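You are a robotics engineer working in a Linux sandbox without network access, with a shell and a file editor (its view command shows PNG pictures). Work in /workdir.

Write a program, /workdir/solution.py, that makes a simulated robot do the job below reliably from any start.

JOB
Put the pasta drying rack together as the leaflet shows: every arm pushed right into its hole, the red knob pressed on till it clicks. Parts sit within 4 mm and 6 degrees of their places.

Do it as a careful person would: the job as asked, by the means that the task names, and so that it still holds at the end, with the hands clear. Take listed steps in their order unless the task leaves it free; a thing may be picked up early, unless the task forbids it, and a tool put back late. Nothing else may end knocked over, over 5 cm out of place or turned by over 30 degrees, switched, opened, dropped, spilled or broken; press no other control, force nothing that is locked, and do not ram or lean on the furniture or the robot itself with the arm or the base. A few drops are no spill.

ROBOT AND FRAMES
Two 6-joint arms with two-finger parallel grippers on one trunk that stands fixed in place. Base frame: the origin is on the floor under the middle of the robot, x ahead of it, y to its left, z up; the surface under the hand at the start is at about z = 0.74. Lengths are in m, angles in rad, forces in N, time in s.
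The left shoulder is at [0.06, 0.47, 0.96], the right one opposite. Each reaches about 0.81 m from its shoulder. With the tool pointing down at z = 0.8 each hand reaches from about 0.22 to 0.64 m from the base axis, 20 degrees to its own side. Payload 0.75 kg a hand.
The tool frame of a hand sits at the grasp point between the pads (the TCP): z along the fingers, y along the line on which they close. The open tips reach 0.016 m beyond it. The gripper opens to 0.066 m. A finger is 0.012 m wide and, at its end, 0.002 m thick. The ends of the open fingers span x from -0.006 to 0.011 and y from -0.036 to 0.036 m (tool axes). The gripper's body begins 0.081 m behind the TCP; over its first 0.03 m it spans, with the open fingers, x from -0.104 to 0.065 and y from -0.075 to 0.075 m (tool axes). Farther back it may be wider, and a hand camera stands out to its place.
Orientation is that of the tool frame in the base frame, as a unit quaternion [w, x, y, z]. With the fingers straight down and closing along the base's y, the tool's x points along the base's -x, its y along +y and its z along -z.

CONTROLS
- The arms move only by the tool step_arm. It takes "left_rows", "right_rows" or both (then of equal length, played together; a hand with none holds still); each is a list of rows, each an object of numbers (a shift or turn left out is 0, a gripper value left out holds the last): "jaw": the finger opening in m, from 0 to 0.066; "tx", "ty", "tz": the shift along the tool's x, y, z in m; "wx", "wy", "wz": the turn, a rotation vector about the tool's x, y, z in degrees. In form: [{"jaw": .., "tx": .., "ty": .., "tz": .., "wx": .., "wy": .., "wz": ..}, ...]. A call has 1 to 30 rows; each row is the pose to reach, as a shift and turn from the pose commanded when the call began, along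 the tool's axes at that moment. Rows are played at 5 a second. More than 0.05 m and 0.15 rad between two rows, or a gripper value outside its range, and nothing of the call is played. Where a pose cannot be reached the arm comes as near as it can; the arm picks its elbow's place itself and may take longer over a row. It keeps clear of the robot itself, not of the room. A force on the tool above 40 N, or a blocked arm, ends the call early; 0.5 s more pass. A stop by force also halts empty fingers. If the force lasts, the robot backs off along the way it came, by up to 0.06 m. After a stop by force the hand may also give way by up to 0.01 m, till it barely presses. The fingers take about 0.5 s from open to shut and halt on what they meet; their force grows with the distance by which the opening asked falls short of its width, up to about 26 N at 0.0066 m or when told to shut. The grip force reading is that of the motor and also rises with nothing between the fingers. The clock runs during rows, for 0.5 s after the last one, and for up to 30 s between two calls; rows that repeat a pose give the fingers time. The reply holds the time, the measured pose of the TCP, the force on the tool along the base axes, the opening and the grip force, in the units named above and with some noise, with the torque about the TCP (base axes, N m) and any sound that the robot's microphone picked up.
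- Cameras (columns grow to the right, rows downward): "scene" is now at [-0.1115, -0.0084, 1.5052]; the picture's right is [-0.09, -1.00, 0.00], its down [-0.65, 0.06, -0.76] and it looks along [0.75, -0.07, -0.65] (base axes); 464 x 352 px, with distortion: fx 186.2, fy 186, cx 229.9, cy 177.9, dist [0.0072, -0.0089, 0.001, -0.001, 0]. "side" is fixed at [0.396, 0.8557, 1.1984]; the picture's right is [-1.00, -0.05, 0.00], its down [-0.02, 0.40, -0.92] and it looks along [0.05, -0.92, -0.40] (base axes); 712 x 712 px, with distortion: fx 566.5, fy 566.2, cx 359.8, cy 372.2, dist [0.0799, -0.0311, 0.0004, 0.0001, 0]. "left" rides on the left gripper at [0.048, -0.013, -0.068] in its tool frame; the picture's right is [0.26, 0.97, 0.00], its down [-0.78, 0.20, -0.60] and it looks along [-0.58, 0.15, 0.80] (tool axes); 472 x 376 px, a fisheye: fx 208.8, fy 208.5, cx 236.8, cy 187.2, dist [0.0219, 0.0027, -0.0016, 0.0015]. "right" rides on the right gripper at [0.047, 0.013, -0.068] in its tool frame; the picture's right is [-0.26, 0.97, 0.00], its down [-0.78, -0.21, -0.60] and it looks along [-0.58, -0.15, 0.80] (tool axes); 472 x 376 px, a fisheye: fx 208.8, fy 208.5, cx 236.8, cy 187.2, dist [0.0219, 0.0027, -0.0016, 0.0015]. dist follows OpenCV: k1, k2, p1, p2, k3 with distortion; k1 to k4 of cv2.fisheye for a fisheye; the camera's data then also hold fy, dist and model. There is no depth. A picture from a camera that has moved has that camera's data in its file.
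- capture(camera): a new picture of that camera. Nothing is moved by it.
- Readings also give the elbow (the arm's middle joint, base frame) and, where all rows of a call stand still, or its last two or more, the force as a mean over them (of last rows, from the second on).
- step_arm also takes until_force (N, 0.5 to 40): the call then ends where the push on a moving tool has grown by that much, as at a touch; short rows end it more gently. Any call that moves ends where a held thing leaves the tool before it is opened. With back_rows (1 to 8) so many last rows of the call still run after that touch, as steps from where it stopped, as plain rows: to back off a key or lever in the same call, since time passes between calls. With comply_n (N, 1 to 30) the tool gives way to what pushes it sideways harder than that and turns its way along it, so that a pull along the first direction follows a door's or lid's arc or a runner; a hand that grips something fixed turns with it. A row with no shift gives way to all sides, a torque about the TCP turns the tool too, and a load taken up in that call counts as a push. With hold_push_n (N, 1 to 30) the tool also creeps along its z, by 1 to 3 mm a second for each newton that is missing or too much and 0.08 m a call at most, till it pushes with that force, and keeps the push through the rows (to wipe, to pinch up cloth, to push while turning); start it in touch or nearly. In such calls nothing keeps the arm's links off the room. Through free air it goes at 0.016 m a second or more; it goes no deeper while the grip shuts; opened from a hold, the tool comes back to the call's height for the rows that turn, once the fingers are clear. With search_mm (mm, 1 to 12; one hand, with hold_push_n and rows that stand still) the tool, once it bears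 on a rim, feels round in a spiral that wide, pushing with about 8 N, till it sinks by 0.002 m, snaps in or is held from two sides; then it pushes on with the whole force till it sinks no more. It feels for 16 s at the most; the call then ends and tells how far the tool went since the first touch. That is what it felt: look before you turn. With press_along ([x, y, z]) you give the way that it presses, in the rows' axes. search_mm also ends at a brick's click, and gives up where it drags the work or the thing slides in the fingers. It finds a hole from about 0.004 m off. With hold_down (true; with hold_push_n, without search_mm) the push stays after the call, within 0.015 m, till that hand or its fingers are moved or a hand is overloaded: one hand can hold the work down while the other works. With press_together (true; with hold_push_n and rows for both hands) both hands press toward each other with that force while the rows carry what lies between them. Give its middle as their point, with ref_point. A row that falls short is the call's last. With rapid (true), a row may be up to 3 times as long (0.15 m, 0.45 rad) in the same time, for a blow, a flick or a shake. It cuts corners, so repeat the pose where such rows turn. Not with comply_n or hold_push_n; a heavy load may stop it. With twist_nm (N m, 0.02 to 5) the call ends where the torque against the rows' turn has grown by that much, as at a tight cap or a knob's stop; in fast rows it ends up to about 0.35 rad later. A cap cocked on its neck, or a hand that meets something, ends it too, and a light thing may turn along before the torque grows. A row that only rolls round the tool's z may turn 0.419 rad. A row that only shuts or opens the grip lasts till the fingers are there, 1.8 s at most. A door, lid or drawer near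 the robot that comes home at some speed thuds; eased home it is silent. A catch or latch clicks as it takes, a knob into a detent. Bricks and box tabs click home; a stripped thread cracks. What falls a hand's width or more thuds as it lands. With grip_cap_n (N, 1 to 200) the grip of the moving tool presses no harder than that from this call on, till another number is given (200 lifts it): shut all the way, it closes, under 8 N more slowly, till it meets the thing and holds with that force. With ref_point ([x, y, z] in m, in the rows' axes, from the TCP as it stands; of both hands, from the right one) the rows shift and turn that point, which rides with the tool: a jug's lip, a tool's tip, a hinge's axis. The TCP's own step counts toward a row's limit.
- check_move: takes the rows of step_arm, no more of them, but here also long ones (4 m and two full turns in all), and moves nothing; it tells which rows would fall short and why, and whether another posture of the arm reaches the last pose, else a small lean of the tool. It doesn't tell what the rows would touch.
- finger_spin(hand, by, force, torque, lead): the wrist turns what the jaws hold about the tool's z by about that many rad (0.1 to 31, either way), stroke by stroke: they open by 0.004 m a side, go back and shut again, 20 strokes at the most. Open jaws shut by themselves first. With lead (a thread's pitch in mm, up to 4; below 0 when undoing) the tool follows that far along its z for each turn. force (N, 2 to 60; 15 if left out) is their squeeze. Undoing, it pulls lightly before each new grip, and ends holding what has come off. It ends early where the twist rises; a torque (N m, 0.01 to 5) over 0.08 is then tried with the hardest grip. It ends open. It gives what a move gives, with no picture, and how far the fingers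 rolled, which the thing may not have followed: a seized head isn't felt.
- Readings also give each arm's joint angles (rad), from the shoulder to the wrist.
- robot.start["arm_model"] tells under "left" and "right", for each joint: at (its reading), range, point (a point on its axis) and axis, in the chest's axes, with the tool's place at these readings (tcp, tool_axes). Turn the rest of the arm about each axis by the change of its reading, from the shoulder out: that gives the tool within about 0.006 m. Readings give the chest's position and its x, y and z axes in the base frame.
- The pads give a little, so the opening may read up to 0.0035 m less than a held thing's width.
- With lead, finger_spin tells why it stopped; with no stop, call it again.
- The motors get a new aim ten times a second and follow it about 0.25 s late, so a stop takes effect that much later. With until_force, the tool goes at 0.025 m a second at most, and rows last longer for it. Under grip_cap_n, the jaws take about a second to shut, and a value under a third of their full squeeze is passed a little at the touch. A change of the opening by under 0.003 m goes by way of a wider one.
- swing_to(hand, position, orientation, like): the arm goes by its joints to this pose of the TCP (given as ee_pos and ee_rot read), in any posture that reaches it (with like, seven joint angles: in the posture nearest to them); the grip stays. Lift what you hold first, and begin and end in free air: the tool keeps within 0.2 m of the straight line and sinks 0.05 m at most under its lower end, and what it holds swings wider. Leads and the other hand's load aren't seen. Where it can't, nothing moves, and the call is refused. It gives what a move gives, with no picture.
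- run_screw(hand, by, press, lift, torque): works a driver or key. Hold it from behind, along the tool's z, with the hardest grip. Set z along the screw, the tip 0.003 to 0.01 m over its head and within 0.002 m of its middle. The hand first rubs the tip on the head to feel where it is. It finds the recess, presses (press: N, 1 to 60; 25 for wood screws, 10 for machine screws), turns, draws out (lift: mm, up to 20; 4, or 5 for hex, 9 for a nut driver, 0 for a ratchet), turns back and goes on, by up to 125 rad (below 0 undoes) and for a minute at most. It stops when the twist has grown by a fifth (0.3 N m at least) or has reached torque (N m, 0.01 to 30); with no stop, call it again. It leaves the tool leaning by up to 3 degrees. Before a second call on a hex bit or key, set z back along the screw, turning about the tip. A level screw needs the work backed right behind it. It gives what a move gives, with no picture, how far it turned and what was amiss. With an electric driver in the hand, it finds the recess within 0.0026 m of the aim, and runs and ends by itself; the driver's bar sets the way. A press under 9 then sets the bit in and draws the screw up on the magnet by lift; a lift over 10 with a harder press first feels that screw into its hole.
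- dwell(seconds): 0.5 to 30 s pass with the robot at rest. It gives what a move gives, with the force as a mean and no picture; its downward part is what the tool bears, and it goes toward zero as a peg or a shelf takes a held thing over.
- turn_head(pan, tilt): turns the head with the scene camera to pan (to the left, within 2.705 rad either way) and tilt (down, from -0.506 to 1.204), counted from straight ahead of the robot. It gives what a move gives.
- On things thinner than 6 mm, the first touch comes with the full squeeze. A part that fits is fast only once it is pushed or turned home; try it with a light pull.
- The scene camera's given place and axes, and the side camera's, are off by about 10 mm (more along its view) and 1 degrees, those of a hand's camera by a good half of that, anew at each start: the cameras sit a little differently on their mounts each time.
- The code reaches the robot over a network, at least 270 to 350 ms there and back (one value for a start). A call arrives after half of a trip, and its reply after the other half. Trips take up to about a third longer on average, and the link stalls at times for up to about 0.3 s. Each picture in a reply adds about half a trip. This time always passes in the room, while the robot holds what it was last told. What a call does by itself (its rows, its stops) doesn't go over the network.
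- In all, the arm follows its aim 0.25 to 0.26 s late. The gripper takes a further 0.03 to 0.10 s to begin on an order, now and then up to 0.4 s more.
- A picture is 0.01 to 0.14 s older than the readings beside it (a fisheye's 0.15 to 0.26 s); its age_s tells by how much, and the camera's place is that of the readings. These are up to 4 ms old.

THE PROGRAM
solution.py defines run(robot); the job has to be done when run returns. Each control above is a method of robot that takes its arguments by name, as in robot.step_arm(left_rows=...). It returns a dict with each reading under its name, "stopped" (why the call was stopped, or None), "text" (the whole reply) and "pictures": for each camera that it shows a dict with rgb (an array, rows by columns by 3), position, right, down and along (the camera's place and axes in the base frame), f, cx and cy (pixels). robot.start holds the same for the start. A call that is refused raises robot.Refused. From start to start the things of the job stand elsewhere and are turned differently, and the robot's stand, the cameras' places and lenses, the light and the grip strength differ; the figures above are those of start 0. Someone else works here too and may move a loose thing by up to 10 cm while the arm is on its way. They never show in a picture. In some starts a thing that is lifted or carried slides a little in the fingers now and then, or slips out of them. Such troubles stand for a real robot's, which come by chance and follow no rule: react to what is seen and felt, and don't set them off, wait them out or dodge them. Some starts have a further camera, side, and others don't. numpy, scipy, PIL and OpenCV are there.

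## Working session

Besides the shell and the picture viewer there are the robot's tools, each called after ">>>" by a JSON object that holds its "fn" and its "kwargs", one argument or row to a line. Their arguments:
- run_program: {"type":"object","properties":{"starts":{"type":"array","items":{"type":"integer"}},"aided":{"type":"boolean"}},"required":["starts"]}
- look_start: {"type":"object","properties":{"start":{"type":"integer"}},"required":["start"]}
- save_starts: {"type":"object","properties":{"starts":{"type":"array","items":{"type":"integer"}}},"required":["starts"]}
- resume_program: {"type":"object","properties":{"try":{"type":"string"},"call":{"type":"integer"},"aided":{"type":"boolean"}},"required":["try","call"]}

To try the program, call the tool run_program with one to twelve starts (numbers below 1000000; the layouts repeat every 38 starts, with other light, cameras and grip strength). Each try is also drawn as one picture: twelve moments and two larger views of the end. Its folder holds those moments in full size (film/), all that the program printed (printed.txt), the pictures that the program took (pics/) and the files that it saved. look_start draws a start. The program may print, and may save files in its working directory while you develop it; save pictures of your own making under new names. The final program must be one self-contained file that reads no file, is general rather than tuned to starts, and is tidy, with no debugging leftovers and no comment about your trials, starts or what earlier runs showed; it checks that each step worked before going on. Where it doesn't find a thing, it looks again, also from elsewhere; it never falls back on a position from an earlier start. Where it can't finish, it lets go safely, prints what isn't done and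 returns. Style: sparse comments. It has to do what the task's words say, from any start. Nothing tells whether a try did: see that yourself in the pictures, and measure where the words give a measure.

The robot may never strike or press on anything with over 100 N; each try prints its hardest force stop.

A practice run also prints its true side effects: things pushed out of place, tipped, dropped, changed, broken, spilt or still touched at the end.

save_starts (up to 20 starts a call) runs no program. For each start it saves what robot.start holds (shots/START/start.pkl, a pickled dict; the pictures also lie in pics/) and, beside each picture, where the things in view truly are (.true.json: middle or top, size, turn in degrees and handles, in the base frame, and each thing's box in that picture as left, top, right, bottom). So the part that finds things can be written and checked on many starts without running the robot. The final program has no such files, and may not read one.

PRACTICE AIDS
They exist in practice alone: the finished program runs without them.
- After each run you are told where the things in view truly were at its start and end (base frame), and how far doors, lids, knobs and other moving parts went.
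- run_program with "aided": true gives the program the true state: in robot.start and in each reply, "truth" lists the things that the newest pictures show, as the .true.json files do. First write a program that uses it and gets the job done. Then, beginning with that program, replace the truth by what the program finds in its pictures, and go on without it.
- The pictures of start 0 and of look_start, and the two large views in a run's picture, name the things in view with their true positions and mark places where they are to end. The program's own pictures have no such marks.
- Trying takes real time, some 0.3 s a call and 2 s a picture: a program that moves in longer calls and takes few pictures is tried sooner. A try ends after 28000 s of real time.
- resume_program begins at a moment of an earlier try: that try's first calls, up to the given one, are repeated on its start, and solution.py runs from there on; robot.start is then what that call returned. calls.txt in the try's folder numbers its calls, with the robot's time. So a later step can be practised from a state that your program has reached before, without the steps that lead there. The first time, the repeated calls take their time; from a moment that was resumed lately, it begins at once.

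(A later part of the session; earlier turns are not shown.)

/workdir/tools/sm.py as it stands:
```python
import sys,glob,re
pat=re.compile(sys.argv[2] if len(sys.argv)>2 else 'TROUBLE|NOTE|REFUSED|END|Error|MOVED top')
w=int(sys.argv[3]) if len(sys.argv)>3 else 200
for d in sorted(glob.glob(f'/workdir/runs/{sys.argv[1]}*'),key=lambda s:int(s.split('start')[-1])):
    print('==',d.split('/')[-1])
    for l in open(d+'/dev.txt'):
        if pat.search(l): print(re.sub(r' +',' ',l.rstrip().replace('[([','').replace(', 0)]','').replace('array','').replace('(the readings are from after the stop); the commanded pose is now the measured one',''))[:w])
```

>>> {"fn": "run_program", "kwargs": {
  "starts": [146,147,148,149,150,151],
  "aided": true
}}

```text
start 146: the program ran to its end; ended at 765 s after 529 calls; force stops 1, the hardest at 46 N; side effects: none; picture: runs/051_start146/film.png
truly, at the start (base frame, m): rack foot middle [0.411, -0.027, 0.753], turned 94.0 degrees; rack post middle [0.446, 0.202, 0.862], turned 54.0 degrees; drying arm middle [0.299, 0.33, 0.77], turned -90.0 degrees; drying arm middle [0.301, -0.27, 0.77], turned -90.0 degrees; drying arm middle [0.347, 0.33, 0.77], turned -90.0 degrees; drying arm middle [0.349, -0.27, 0.77], turned -90.0 degrees; drying arm middle [0.395, 0.33, 0.77], turned -90.0 degrees; drying arm middle [0.397, -0.27, 0.77], turned -90.0 degrees; drying arm middle [0.443, 0.33, 0.77], turned -90.0 degrees; drying arm middle [0.445, -0.27, 0.77], turned -90.0 degrees; top knob middle [0.554, -0.338, 0.773], turned 177.0 degrees; drying board middle [0.425, 0.33, 0.756], turned -90.0 degrees; drying board middle [0.425, -0.27, 0.754], turned -90.0 degrees
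truly, at the end (base frame, m): rack foot middle [0.458, -0.007, 0.753], turned -166.0 degrees; rack post middle [0.458, -0.007, 0.867], turned -166.0 degrees; drying arm middle [0.393, -0.022, 0.848], turned -167.0 degrees; drying arm middle [0.276, -0.27, 0.758], turned 89.0 degrees; drying arm middle [0.348, 0.327, 0.77], turned -90.0 degrees; drying arm middle [0.515, -0.04, 0.865], turned 150.0 degrees; drying arm middle [0.394, 0.33, 0.77], turned -90.0 degrees; drying arm middle [0.399, -0.27, 0.77], turned -90.0 degrees; drying arm middle [0.444, 0.058, 0.881], turned 102.0 degrees; drying arm middle [0.446, -0.27, 0.77], turned -90.0 degrees; top knob middle [0.556, -0.338, 0.773], turned 177.0 degrees; drying board middle [0.424, 0.33, 0.756], turned -90.0 degrees; drying board middle [0.427, -0.27, 0.754], turned -90.0 degrees

start 147: the program ran to its end; ended at 796 s after 512 calls; force stops 0; side effects: none; picture: runs/051_start147/film.png
truly, at the start (base frame, m): rack foot middle [0.534, -0.107, 0.753], turned -36.0 degrees; rack post middle [0.645, 0.06, 0.862], turned -87.0 degrees; drying arm middle [0.324, 0.199, 0.77], turned -83.0 degrees; drying arm middle [0.341, -0.362, 0.77], turned -90.0 degrees; drying arm middle [0.372, 0.205, 0.77], turned -83.0 degrees; drying arm middle [0.389, -0.362, 0.77], turned -90.0 degrees; drying arm middle [0.419, 0.211, 0.77], turned -83.0 degrees; drying arm middle [0.437, -0.361, 0.77], turned -90.0 degrees; drying arm middle [0.467, 0.217, 0.77], turned -83.0 degrees; drying arm middle [0.485, -0.361, 0.77], turned -90.0 degrees; top knob middle [0.614, -0.296, 0.773], turned -18.0 degrees; drying board middle [0.449, 0.215, 0.756], turned -83.0 degrees; drying board middle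 [0.465, -0.361, 0.754], turned -90.0 degrees
truly, at the end (base frame, m): rack foot middle [0.474, -0.009, 0.753], turned 83.0 degrees; rack post middle [0.474, -0.009, 0.867], turned -7.0 degrees; drying arm middle [0.435, 0.045, 0.865], turned -54.0 degrees; drying arm middle [0.54, -0.018, 0.848], turned 172.0 degrees; drying arm middle [0.371, 0.205, 0.77], turned -83.0 degrees; drying arm middle [0.467, -0.075, 0.881], turned -96.0 degrees; drying arm middle [0.419, 0.211, 0.77], turned -83.0 degrees; drying arm middle [0.48, -0.35, 0.77], turned 90.0 degrees; drying arm middle [0.466, 0.217, 0.77], turned -83.0 degrees; drying arm middle [0.45, -0.38, 0.77], turned 88.0 degrees; top knob middle [0.611, -0.297, 0.773], turned -18.0 degrees; drying board middle [0.461, -0.362, 0.754], turned -90.0 degrees

start 148: the program ran to its end; ended at 675 s after 466 calls; force stops 1, the hardest at 41 N; side effects: none; picture: runs/051_start148/film.png
truly, at the start (base frame, m): rack foot middle [0.547, 0.029, 0.753], turned 177.0 degrees; rack post middle [0.325, 0.338, 0.862], turned 131.0 degrees; drying arm middle [0.399, 0.28, 0.77], turned -90.0 degrees; drying arm middle [0.397, -0.26, 0.77], turned -111.0 degrees; drying arm middle [0.447, 0.28, 0.77], turned -90.0 degrees; drying arm middle [0.442, -0.277, 0.77], turned -111.0 degrees; drying arm middle [0.495, 0.28, 0.77], turned -90.0 degrees; drying arm middle [0.487, -0.294, 0.77], turned -111.0 degrees; drying arm middle [0.543, 0.28, 0.77], turned -90.0 degrees; drying arm middle [0.531, -0.311, 0.77], turned -111.0 degrees; top knob middle [0.597, -0.406, 0.773], turned 172.0 degrees; drying board middle [0.525, 0.28, 0.756], turned -90.0 degrees
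truly, at the end (base frame, m): rack foot middle [0.463, 0.009, 0.753], turned -96.0 degrees; rack post middle [0.463, 0.009, 0.867], turned -5.0 degrees; drying arm middle [0.419, 0.059, 0.865], turned 132.0 degrees; drying arm middle [0.377, -0.253, 0.758], turned -110.0 degrees; drying arm middle [0.447, 0.28, 0.77], turned -90.0 degrees; drying arm middle [0.529, 0.004, 0.848], turned 176.0 degrees; drying arm middle [0.495, 0.28, 0.77], turned -90.0 degrees; drying arm middle [0.459, -0.057, 0.881], turned -93.0 degrees; drying arm middle [0.543, 0.28, 0.77], turned -90.0 degrees; drying arm middle [0.533, -0.313, 0.77], turned -110.0 degrees; top knob middle [0.601, -0.408, 0.773], turned 172.0 degrees; drying board middle [0.515, -0.307, 0.754], turned -111.0 degrees

start 149: the program ran to its end; ended at 659 s after 468 calls; force stops 1, the hardest at 43 N; side effects: none; picture: runs/051_start149/film.png
truly, at the start (base frame, m): rack foot middle [0.468, -0.082, 0.753], turned -112.0 degrees; rack post middle [0.285, 0.245, 0.862], turned -53.0 degrees; drying arm middle [0.362, 0.211, 0.77], turned -86.0 degrees; drying arm middle [0.376, -0.353, 0.77], turned -92.0 degrees; drying arm middle [0.41, 0.214, 0.77], turned -86.0 degrees; drying arm middle [0.424, -0.355, 0.77], turned -92.0 degrees; drying arm middle [0.458, 0.217, 0.77], turned -86.0 degrees; drying arm middle [0.472, -0.357, 0.77], turned -92.0 degrees; drying arm middle [0.506, 0.22, 0.77], turned -86.0 degrees; drying arm middle [0.52, -0.359, 0.77], turned -92.0 degrees; top knob middle [0.675, -0.311, 0.761], turned 167.0 degrees; drying board middle [0.488, 0.219, 0.756], turned -86.0 degrees; drying board middle [0.5, -0.358, 0.754], turned -92.0 degrees
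truly, at the end (base frame, m): rack foot middle [0.463, -0.019, 0.753], turned -7.0 degrees; rack post middle [0.463, -0.019, 0.867], turned -7.0 degrees; drying arm middle [0.423, 0.033, 0.865], turned 128.0 degrees; drying arm middle [0.529, -0.026, 0.848], turned 175.0 degrees; drying arm middle [0.41, 0.214, 0.77], turned -86.0 degrees; drying arm middle [0.347, -0.343, 0.758], turned 88.0 degrees; drying arm middle [0.458, 0.217, 0.77], turned -86.0 degrees; drying arm middle [0.465, -0.367, 0.77], turned -92.0 degrees; drying arm middle [0.506, 0.22, 0.77], turned -86.0 degrees; drying arm middle [0.455, -0.085, 0.881], turned -97.0 degrees; top knob middle [0.675, -0.311, 0.761], turned 167.0 degrees; drying board middle [0.494, -0.361, 0.754], turned -92.0 degrees

start 150: the program ran to its end; ended at 1287 s after 810 calls; force stops 4, the hardest at 45 N; side effects: rack arm2 on the floor; picture: runs/051_start150/film.png
truly, at the start (base frame, m): rack foot middle [0.463, 0.039, 0.753], turned 64.0 degrees; rack post middle [0.514, 0.187, 0.862], turned -2.0 degrees; drying arm middle [0.299, 0.38, 0.77], turned -90.0 degrees; drying arm middle [0.333, -0.183, 0.77], turned -96.0 degrees; drying arm middle [0.347, 0.38, 0.77], turned -90.0 degrees; drying arm middle [0.381, -0.189, 0.77], turned -96.0 degrees; drying arm middle [0.395, 0.38, 0.77], turned -90.0 degrees; drying arm middle [0.429, -0.194, 0.77], turned -96.0 degrees; drying arm middle [0.443, 0.38, 0.77], turned -90.0 degrees; drying arm middle [0.476, -0.199, 0.77], turned -96.0 degrees; top knob middle [0.603, -0.257, 0.773], turned 158.0 degrees; drying board middle [0.457, -0.197, 0.754], turned -96.0 degrees; drying board middle [0.425, 0.38, 0.756], turned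 -90.0 degrees
truly, at the end (base frame, m): rack foot middle [0.48, 0.085, 0.753], turned 171.0 degrees; rack post middle [0.48, 0.085, 0.867], turned -9.0 degrees; drying arm middle [0.281, 0.376, 0.77], turned -87.0 degrees; drying arm middle [0.16, -0.212, 0.039], turned -49.0 degrees; drying arm middle [0.328, 0.378, 0.77], turned -86.0 degrees; drying arm middle [0.546, 0.072, 0.848], turned 169.0 degrees; drying arm middle [0.367, 0.376, 0.775], turned 91.0 degrees; drying arm middle [0.432, -0.199, 0.77], turned -96.0 degrees; drying arm middle [0.443, 0.14, 0.865], turned -55.0 degrees; drying arm middle [0.47, 0.02, 0.881], turned -99.0 degrees; top knob middle [0.632, -0.263, 0.756], turned 144.0 degrees; drying board middle [0.405, 0.382, 0.756], turned -87.0 degrees

start 151: the program ran to its end; ended at 165 s after 117 calls; force stops 0; side effects: none; picture: runs/051_start151/film.png
truly, at the start (base frame, m): rack foot middle [0.556, -0.019, 0.753], turned 146.0 degrees; rack post middle [0.771, 0.147, 0.862], turned -28.0 degrees; drying arm middle [0.448, 0.297, 0.77], turned -78.0 degrees; drying arm middle [0.465, -0.255, 0.77], turned -94.0 degrees; drying arm middle [0.495, 0.307, 0.77], turned -78.0 degrees; drying arm middle [0.513, -0.258, 0.77], turned -94.0 degrees; drying arm middle [0.542, 0.316, 0.77], turned -78.0 degrees; drying arm middle [0.561, -0.262, 0.77], turned -94.0 degrees; drying arm middle [0.589, 0.326, 0.77], turned -78.0 degrees; drying arm middle [0.609, -0.265, 0.77], turned -94.0 degrees; top knob middle [0.717, -0.209, 0.773], turned 139.0 degrees; drying board middle [0.572, 0.323, 0.756], turned -78.0 degrees; drying board middle [0.588, -0.264, 0.754], turned -94.0 degrees
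truly, at the end (base frame, m): rack foot middle [0.481, 0.003, 0.753], turned 146.0 degrees; rack post middle [0.771, 0.147, 0.862], turned -28.0 degrees; drying arm middle [0.448, 0.297, 0.77], turned -78.0 degrees; drying arm middle [0.465, -0.255, 0.77], turned -94.0 degrees; drying arm middle [0.495, 0.307, 0.77], turned -78.0 degrees; drying arm middle [0.513, -0.258, 0.77], turned -94.0 degrees; drying arm middle [0.542, 0.316, 0.77], turned -78.0 degrees; drying arm middle [0.561, -0.262, 0.77], turned -94.0 degrees; drying arm middle [0.589, 0.326, 0.77], turned -78.0 degrees; drying arm middle [0.609, -0.265, 0.77], turned -94.0 degrees; top knob middle [0.717, -0.209, 0.773], turned 139.0 degrees
GAVE UP the post is out of reach
```

```bash
cd /workdir && ls runs | tail -20 && wc -l src/*.py && python tools/sm.py 051 'TROUBLE|NOTE(?!.*snap)|DROP|SWING|PUT BACK|STRAYS' 200 | head -150
```

```text
049_start130
049_start131
049_start132
049_start133
049_start134
049_start135
049_start136
049_start137
050_start140
050_start141
050_start142
050_start143
050_start144
050_start145
051_start146
051_start147
051_start148
051_start149
051_start150
051_start151
   98 src/a_geo.py
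  221 src/b_vis.py
  152 src/c_shapes.py
  116 src/c_tones.py
  156 src/d_arm.py
  259 src/e_rig.py
  245 src/f_joint.py
  646 src/g_job.py
   14 src/z_run.py
 1907 total
== 051_start146
 118 DROP at [0.4521 0.1089 0.8541]
 121 TROUBLE Trouble('dropped') [('set_dowel', 1818), ('insert_dowel', 1772), ('g', 1953), ('before_bring', 2017)]
 126 STRAYS 0.46, 0.112], 100), ([0.472, 0.052], 100)] [(' arm', [0.45, 0.116, 0.763], 95.0)]
 152 PUT BACK
 155 STRAYS 0.292, 0.328], 104), ([0.272, 0.388], 104), ([0.304, 0.268], 96)] []
 177 TROUBLE Stuck('the arm has swung in the fingers') [('set_dowel', 1818), ('insert_dowel', 1774), ('enter', 1200), ('measure', 1128)]
 188 PUT BACK
 195 STRAYS 0.292, 0.328], 104), ([0.272, 0.388], 104), ([0.304, 0.268], 96)] []
 218 PUT BACK
 221 STRAYS [] [(' arm', [0.289, 0.331, 0.775], -89.0)]
 310 SWING 46
 315 TROUBLE Stuck('the arm sits badly in the fingers') [('set_dowel', 1818), ('insert_dowel', 1769)]
 327 PUT BACK
 330 STRAYS [] [(' arm', [0.276, -0.27, 0.758], 89.0)]
 340 NOTE step_arm ['stopped in row 2 (right hand): the force on the tool passed its limit at 46 N ']
 341 TROUBLE Trouble('the right arm was stopped: stopped in row 2 (right hand): the force on the tool passed its limit at 46 N ') [('set_dowel', 1818), ('insert_dowel', 1767), ('fetch_dowel', 1763), (
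 347 STRAYS [] [(' arm', [0.276, -0.27, 0.758], 89.0)]
 402 STRAYS [] [(' arm', [0.276, -0.27, 0.758], 89.0)]
 436 DROP at [0.4436 0.3186 0.8349]
 439 TROUBLE Trouble('dropped') [('set_dowel', 1818), ('insert_dowel', 1772), ('g', 1953), ('before_bring', 2017)]
 444 STRAYS 0.472, 0.32], 116), ([0.496, 0.264], 104), ([0.436, 0.368], 132), ([0.36, -0.34] [(' arm', [0.276, -0.27, 0.758], 89.0), (' arm', [0.462, 0.318, 0.764], -58.0)]
 467 PUT BACK
 470 STRAYS [] [(' arm', [0.276, -0.27, 0.758], 89.0), (' arm', [0.29, 0.331, 0.775], -89.0)]
 529 STRAYS [] [(' arm', [0.276, -0.27, 0.758], 89.0)]
== 051_start147
 185 DROP at [ 0.4776 -0.3505 0.8344]
 188 TROUBLE Trouble('dropped') [('set_dowel', 1818), ('insert_dowel', 1772), ('g', 1953), ('before_bring', 2017)]
 193 STRAYS 0.444, -0.372], 92), ([0.612, 0.22], 100)] []
 221 PUT BACK
 224 STRAYS 0.46, -0.38], 92), ([0.464, -0.444], 96), ([0.648, 0.628], 92), ([0.612, 0.228], 100)] []
 308 SWING 62
 313 TROUBLE Stuck('the arm sits badly in the fingers') [('set_dowel', 1818), ('insert_dowel', 1769)]
 324 PUT BACK
 327 STRAYS [] [(' arm', [0.317, 0.198, 0.775], 97.0)]
 416 DROP at [ 0.4002 -0.1763 0.8618]
 419 TROUBLE Trouble('dropped') [('set_dowel', 1818), ('insert_dowel', 1772), ('g', 1953), ('before_bring', 2017)]
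 424 STRAYS 0.404, -0.176], 136), ([0.396, -0.42], 0), ([0.612, 0.22], 100), ([0.36, -0.132], 132)] [(' arm', [0.413, -0.19, 0.746], 134.0)]
 451 PUT BACK
 454 STRAYS [] [(' arm', [0.328, -0.352, 0.775], 91.0)]
== 051_start148
 116 DROP at [ 0.4751 -0.1118 0.8545]
 119 TROUBLE Trouble('dropped') [('set_dowel', 1818), ('insert_dowel', 1772), ('g', 1953), ('before_bring', 2017)]
 124 STRAYS 0.484, -0.124], 84), ([0.492, -0.064], 88), ([0.472, -0.184], 72), ([0.296, -0.404], 92)] [(' arm', [0.473, -0.12, 0.766], 88.0)]
 148 PUT BACK
 151 STRAYS [] [(' arm', [0.376, -0.25, 0.758], -110.0)]
 166 NOTE step_arm ['stopped in row 2 (right hand): the force on the tool passed its limit at 41 N ']
 167 TROUBLE Trouble('the right arm was stopped: stopped in row 2 (right hand): the force on the tool passed its limit at 41 N ') [('set_dowel', 1818), ('insert_dowel', 1767), ('fetch_dowel', 1763), (
 173 STRAYS [] [(' arm', [0.377, -0.253, 0.758], -110.0)]
 235 STRAYS [] [(' arm', [0.377, -0.253, 0.758], -110.0)]
 266 SWING 36
 271 TROUBLE Stuck('the arm sits badly in the fingers') [('set_dowel', 1818), ('insert_dowel', 1769)]
 280 PUT BACK
 283 STRAYS [] [(' arm', [0.377, -0.253, 0.758], -110.0)]
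 333 STRAYS [] [(' arm', [0.377, -0.253, 0.758], -110.0)]
 371 DROP at [ 0.4486 -0.1186 0.8862]
 372 NOTE step_arm ['heard: thud']
 374 TROUBLE Trouble('dropped') [('set_dowel', 1818), ('insert_dowel', 1772), ('g', 1953), ('before_bring', 2017)]
 379 STRAYS 0.46, -0.132], 76), ([0.488, 0.084], 128), ([0.472, -0.072], 84), ([0.448, -0.196], 84)] [(' arm', [0.377, -0.253, 0.758], -110.0), (' arm', [0.448, -0.131, 0.766], 80.0)]
 403 PUT BACK
 406 STRAYS [] [(' arm', [0.377, -0.253, 0.758], -110.0)]
 466 STRAYS [] [(' arm', [0.377, -0.253, 0.758], -110.0)]
== 051_start149
 117 DROP at [ 0.4409 -0.1374 0.8594]
 118 NOTE step_arm ['heard: thud']
 120 TROUBLE Trouble('dropped') [('set_dowel', 1818), ('insert_dowel', 1772), ('g', 1953), ('before_bring', 2017)]
 125 STRAYS 0.436, -0.14], 76), ([0.448, -0.08], 84), ([0.66, -0.396], 92), ([0.652, 0.236], 92)] [(' arm', [0.431, -0.142, 0.761], 85.0)]
 150 PUT BACK
 242 SWING 60
 247 TROUBLE Stuck('the arm sits badly in the fingers') [('set_dowel', 1818), ('insert_dowel', 1769)]
 256 PUT BACK
 259 STRAYS [] [(' arm', [0.357, 0.206, 0.773], -93.0)]
 350 DROP at [ 0.4333 -0.337 0.8754]
 351 NOTE step_arm ['heard: thud']
 353 TROUBLE Trouble('dropped') [('set_dowel', 1818), ('insert_dowel', 1772), ('g', 1953), ('before_bring', 2017)]
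 357 STRAYS 0.496, 0.064], 128), ([0.444, -0.324], 68), ([0.416, -0.38], 56), ([0.66, -0.396], 92)] [(' arm', [0.436, -0.329, 0.767], -109.0)]
 361 TROUBLE Unseen("the stray arm wasn't seen where it should be") [('set_dowel', 1814), ('fetch_any', 1547), ('fetch', 1524), ('g', 1954), ('recognise', 1457), ('locate', 1973), ('locate', 1041)]
 367 STRAYS 0.496, 0.064], 128), ([0.444, -0.324], 68), ([0.416, -0.38], 56), ([0.66, -0.396], 92)] [(' arm', [0.436, -0.329, 0.767], -109.0)]
 391 PUT BACK
 394 STRAYS [] [(' arm', [0.354, -0.339, 0.758], 88.0)]
 405 NOTE step_arm ['stopped in row 2 (right hand): the force on the tool passed its limit at 43 N ']
 406 TROUBLE Trouble('the right arm was stopped: stopped in row 2 (right hand): the force on the tool passed its limit at 43 N ') [('set_dowel', 1818), ('insert_dowel', 1767), ('fetch_dowel', 1763), (
 412 STRAYS [] [(' arm', [0.354, -0.34, 0.758], 88.0)]
 468 STRAYS [] [(' arm', [0.347, -0.343, 0.758], 88.0)]
== 051_start150
 109 DROP at [ 0.426 -0.0765 0.8555]
 112 TROUBLE Trouble('dropped') [('set_dowel', 1818), ('insert_dowel', 1772), ('g', 1953), ('before_bring', 2017)]
 117 STRAYS 0.468, -0.06], 64), ([0.436, -0.116], 56)] []
 140 PUT BACK
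 143 STRAYS 0.304, -0.172], 136), ([0.352, -0.212], 144), ([0.256, -0.132], 144)] [(' arm', [0.305, -0.184, 0.759], 132.0)]
 198 STRAYS 0.304, -0.172], 136), ([0.352, -0.212], 144), ([0.256, -0.132], 144)] [(' arm', [0.305, -0.184, 0.759], 133.0)]
 223 PUT BACK
 226 STRAYS 0.34, -0.192], 96), ([0.328, -0.132], 100)] [(' arm', [0.324, -0.186, 0.765], -83.0)]
 260 SWING 77
 273 NOTE step_arm ['stopped in row 24 (left hand): the force on the tool passed its limit at 40 N ']
 274 TROUBLE Trouble('the left arm was stopped: stopped in row 24 (left hand): the force on the tool passed its limit at 40 N ') [('set_dowel', 1818), ('insert_dowel', 1772), ('g', 1954), ('bring', 16
 284 STRAYS 0.34, -0.196], 104), ([0.324, -0.136], 108), ([0.456, -0.088], 172)] [(' arm', [0.324, -0.186, 0.765], -83.0)]
 292 NOTE step_arm ['stopped in row 9 (left hand): the force on the tool passed its limit at 45 N ']
 293 TROUBLE Trouble('the left arm was stopped: stopped in row 9 (left hand): the force on the tool passed its limit at 45 N ') [('set_dowel', 1818), ('insert_dowel', 1772), ('g', 1954), ('bring', 161
 304 STRAYS 0.344, -0.216], 104), ([0.332, -0.156], 108)] [(' arm', [0.324, -0.186, 0.765], -83.0)]
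 312 NOTE step_arm ['stopped in row 9 (left hand): the force on the tool passed its limit at 40 N ']
 313 TROUBLE Trouble('the left arm was stopped: stopped in row 9 (left hand): the force on the tool passed its limit at 40 N ') [('set_dowel', 1818), ('insert_dowel', 1772), ('g', 1954), ('bring', 161
 323 STRAYS 0.344, -0.216], 104), ([0.332, -0.156], 108), ([0.456, -0.084], 164)] [(' arm', [0.324, -0.186, 0.765], -83.0)]
 331 NOTE step_arm ['stopped in row 9 (left hand): the force on the tool passed its limit at 40 N ']
 332 TROUBLE Trouble('the left arm was stopped: stopped in row 9 (left hand): the force on the tool passed its limit at 40 N ') [('set_dowel', 1818), ('insert_dowel', 1772), ('g', 1954), ('bring', 161
 346 PUT BACK
 353 STRAYS 0.34, -0.196], 104), ([0.324, -0.136], 108), ([0.432, 0.36], 88), ([0.456, -0.084], 164)] [(' arm', [0.324, -0.186, 0.765], -83.0)]
 377 PUT BACK
 380 STRAYS 0.456, -0.084], 168)] [(' arm', [0.313, -0.175, 0.758], -96.0)]
 571 STRAYS 0.376, 0.232], 176), ([0.568, 0.352], 88), ([0.316, 0.232], 4), ([0.448, 0.244], 12)] [(' arm', [0.313, -0.175, 0.758], -96.0), (' arm', [0.376, 0.237, 0.746], -2.0)]
 595 PUT BACK
 598 STRAYS [] [(' arm', [0.313, -0.175, 0.758], -96.0), (' arm', [0.367, 0.376, 0.775], 91.0)]
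 698 DROP at [ 0.4154 -0.0554 0.8733]
 701 TROUBLE Trouble('dropped') [('set_dowel', 1818), ('insert_dowel', 1772), ('g', 1953), ('before_bring', 2017)]
 706 STRAYS 0.42, -0.036], 132), ([0.38, 0.012], 124)] [(' arm', [0.421, -0.041, 0.746], 132.0), (' arm', [0.367, 0.376, 0.775], 91.0)]
 734 NOTE step_arm ['heard: thud']
 734 PUT BACK
 737 STRAYS 0.568, 0.344], 88), ([0.352, -0.248], 172)] [(' arm', [0.16, -0.211, 0.04], -49.0), (' arm', [0.367, 0.376, 0.775], 91.0)]
 806 STRAYS 0.568, -0.016], 84), ([0.568, 0.348], 88), ([0.576, 0.044], 84), ([0.352, -0.248], 172)] [(' arm', [0.16, -0.212, 0.039], -49.0), (' arm', [0.367, 0.376, 0.775], 91.0)]
== 051_start151
 55 TROUBLE Trouble('the post is out of reach') [('set_post', 1678), ('fetch_any', 1547), ('fetch', 1532)]
 63 TROUBLE Trouble('the post is out of reach') [('set_post', 1678), ('fetch_any', 1547), ('fetch', 1532)]
 68 TROUBLE Trouble('the post is out of reach') [('set_post', 1678), ('fetch_any', 1546)]
 74 TROUBLE Trouble('the post is out of reach') [('set_post', 1678), ('fetch_any', 1547), ('fetch', 1532)]
 79 TROUBLE Trouble('the post is out of reach') [('set_post', 1678), ('fetch_any', 1546)]
 85 TROUBLE Trouble('the post is out of reach') [('set_post', 1678), ('fetch_any', 1547), ('fetch', 1532)]
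 97 TROUBLE Trouble('the post is out of reach') [('set_post', 1678), ('fetch_any', 1546)]
 111 TROUBLE Trouble('the post is out of reach') [('set_post', 1678), ('fetch_any', 1547), ('fetch', 1532)]
```

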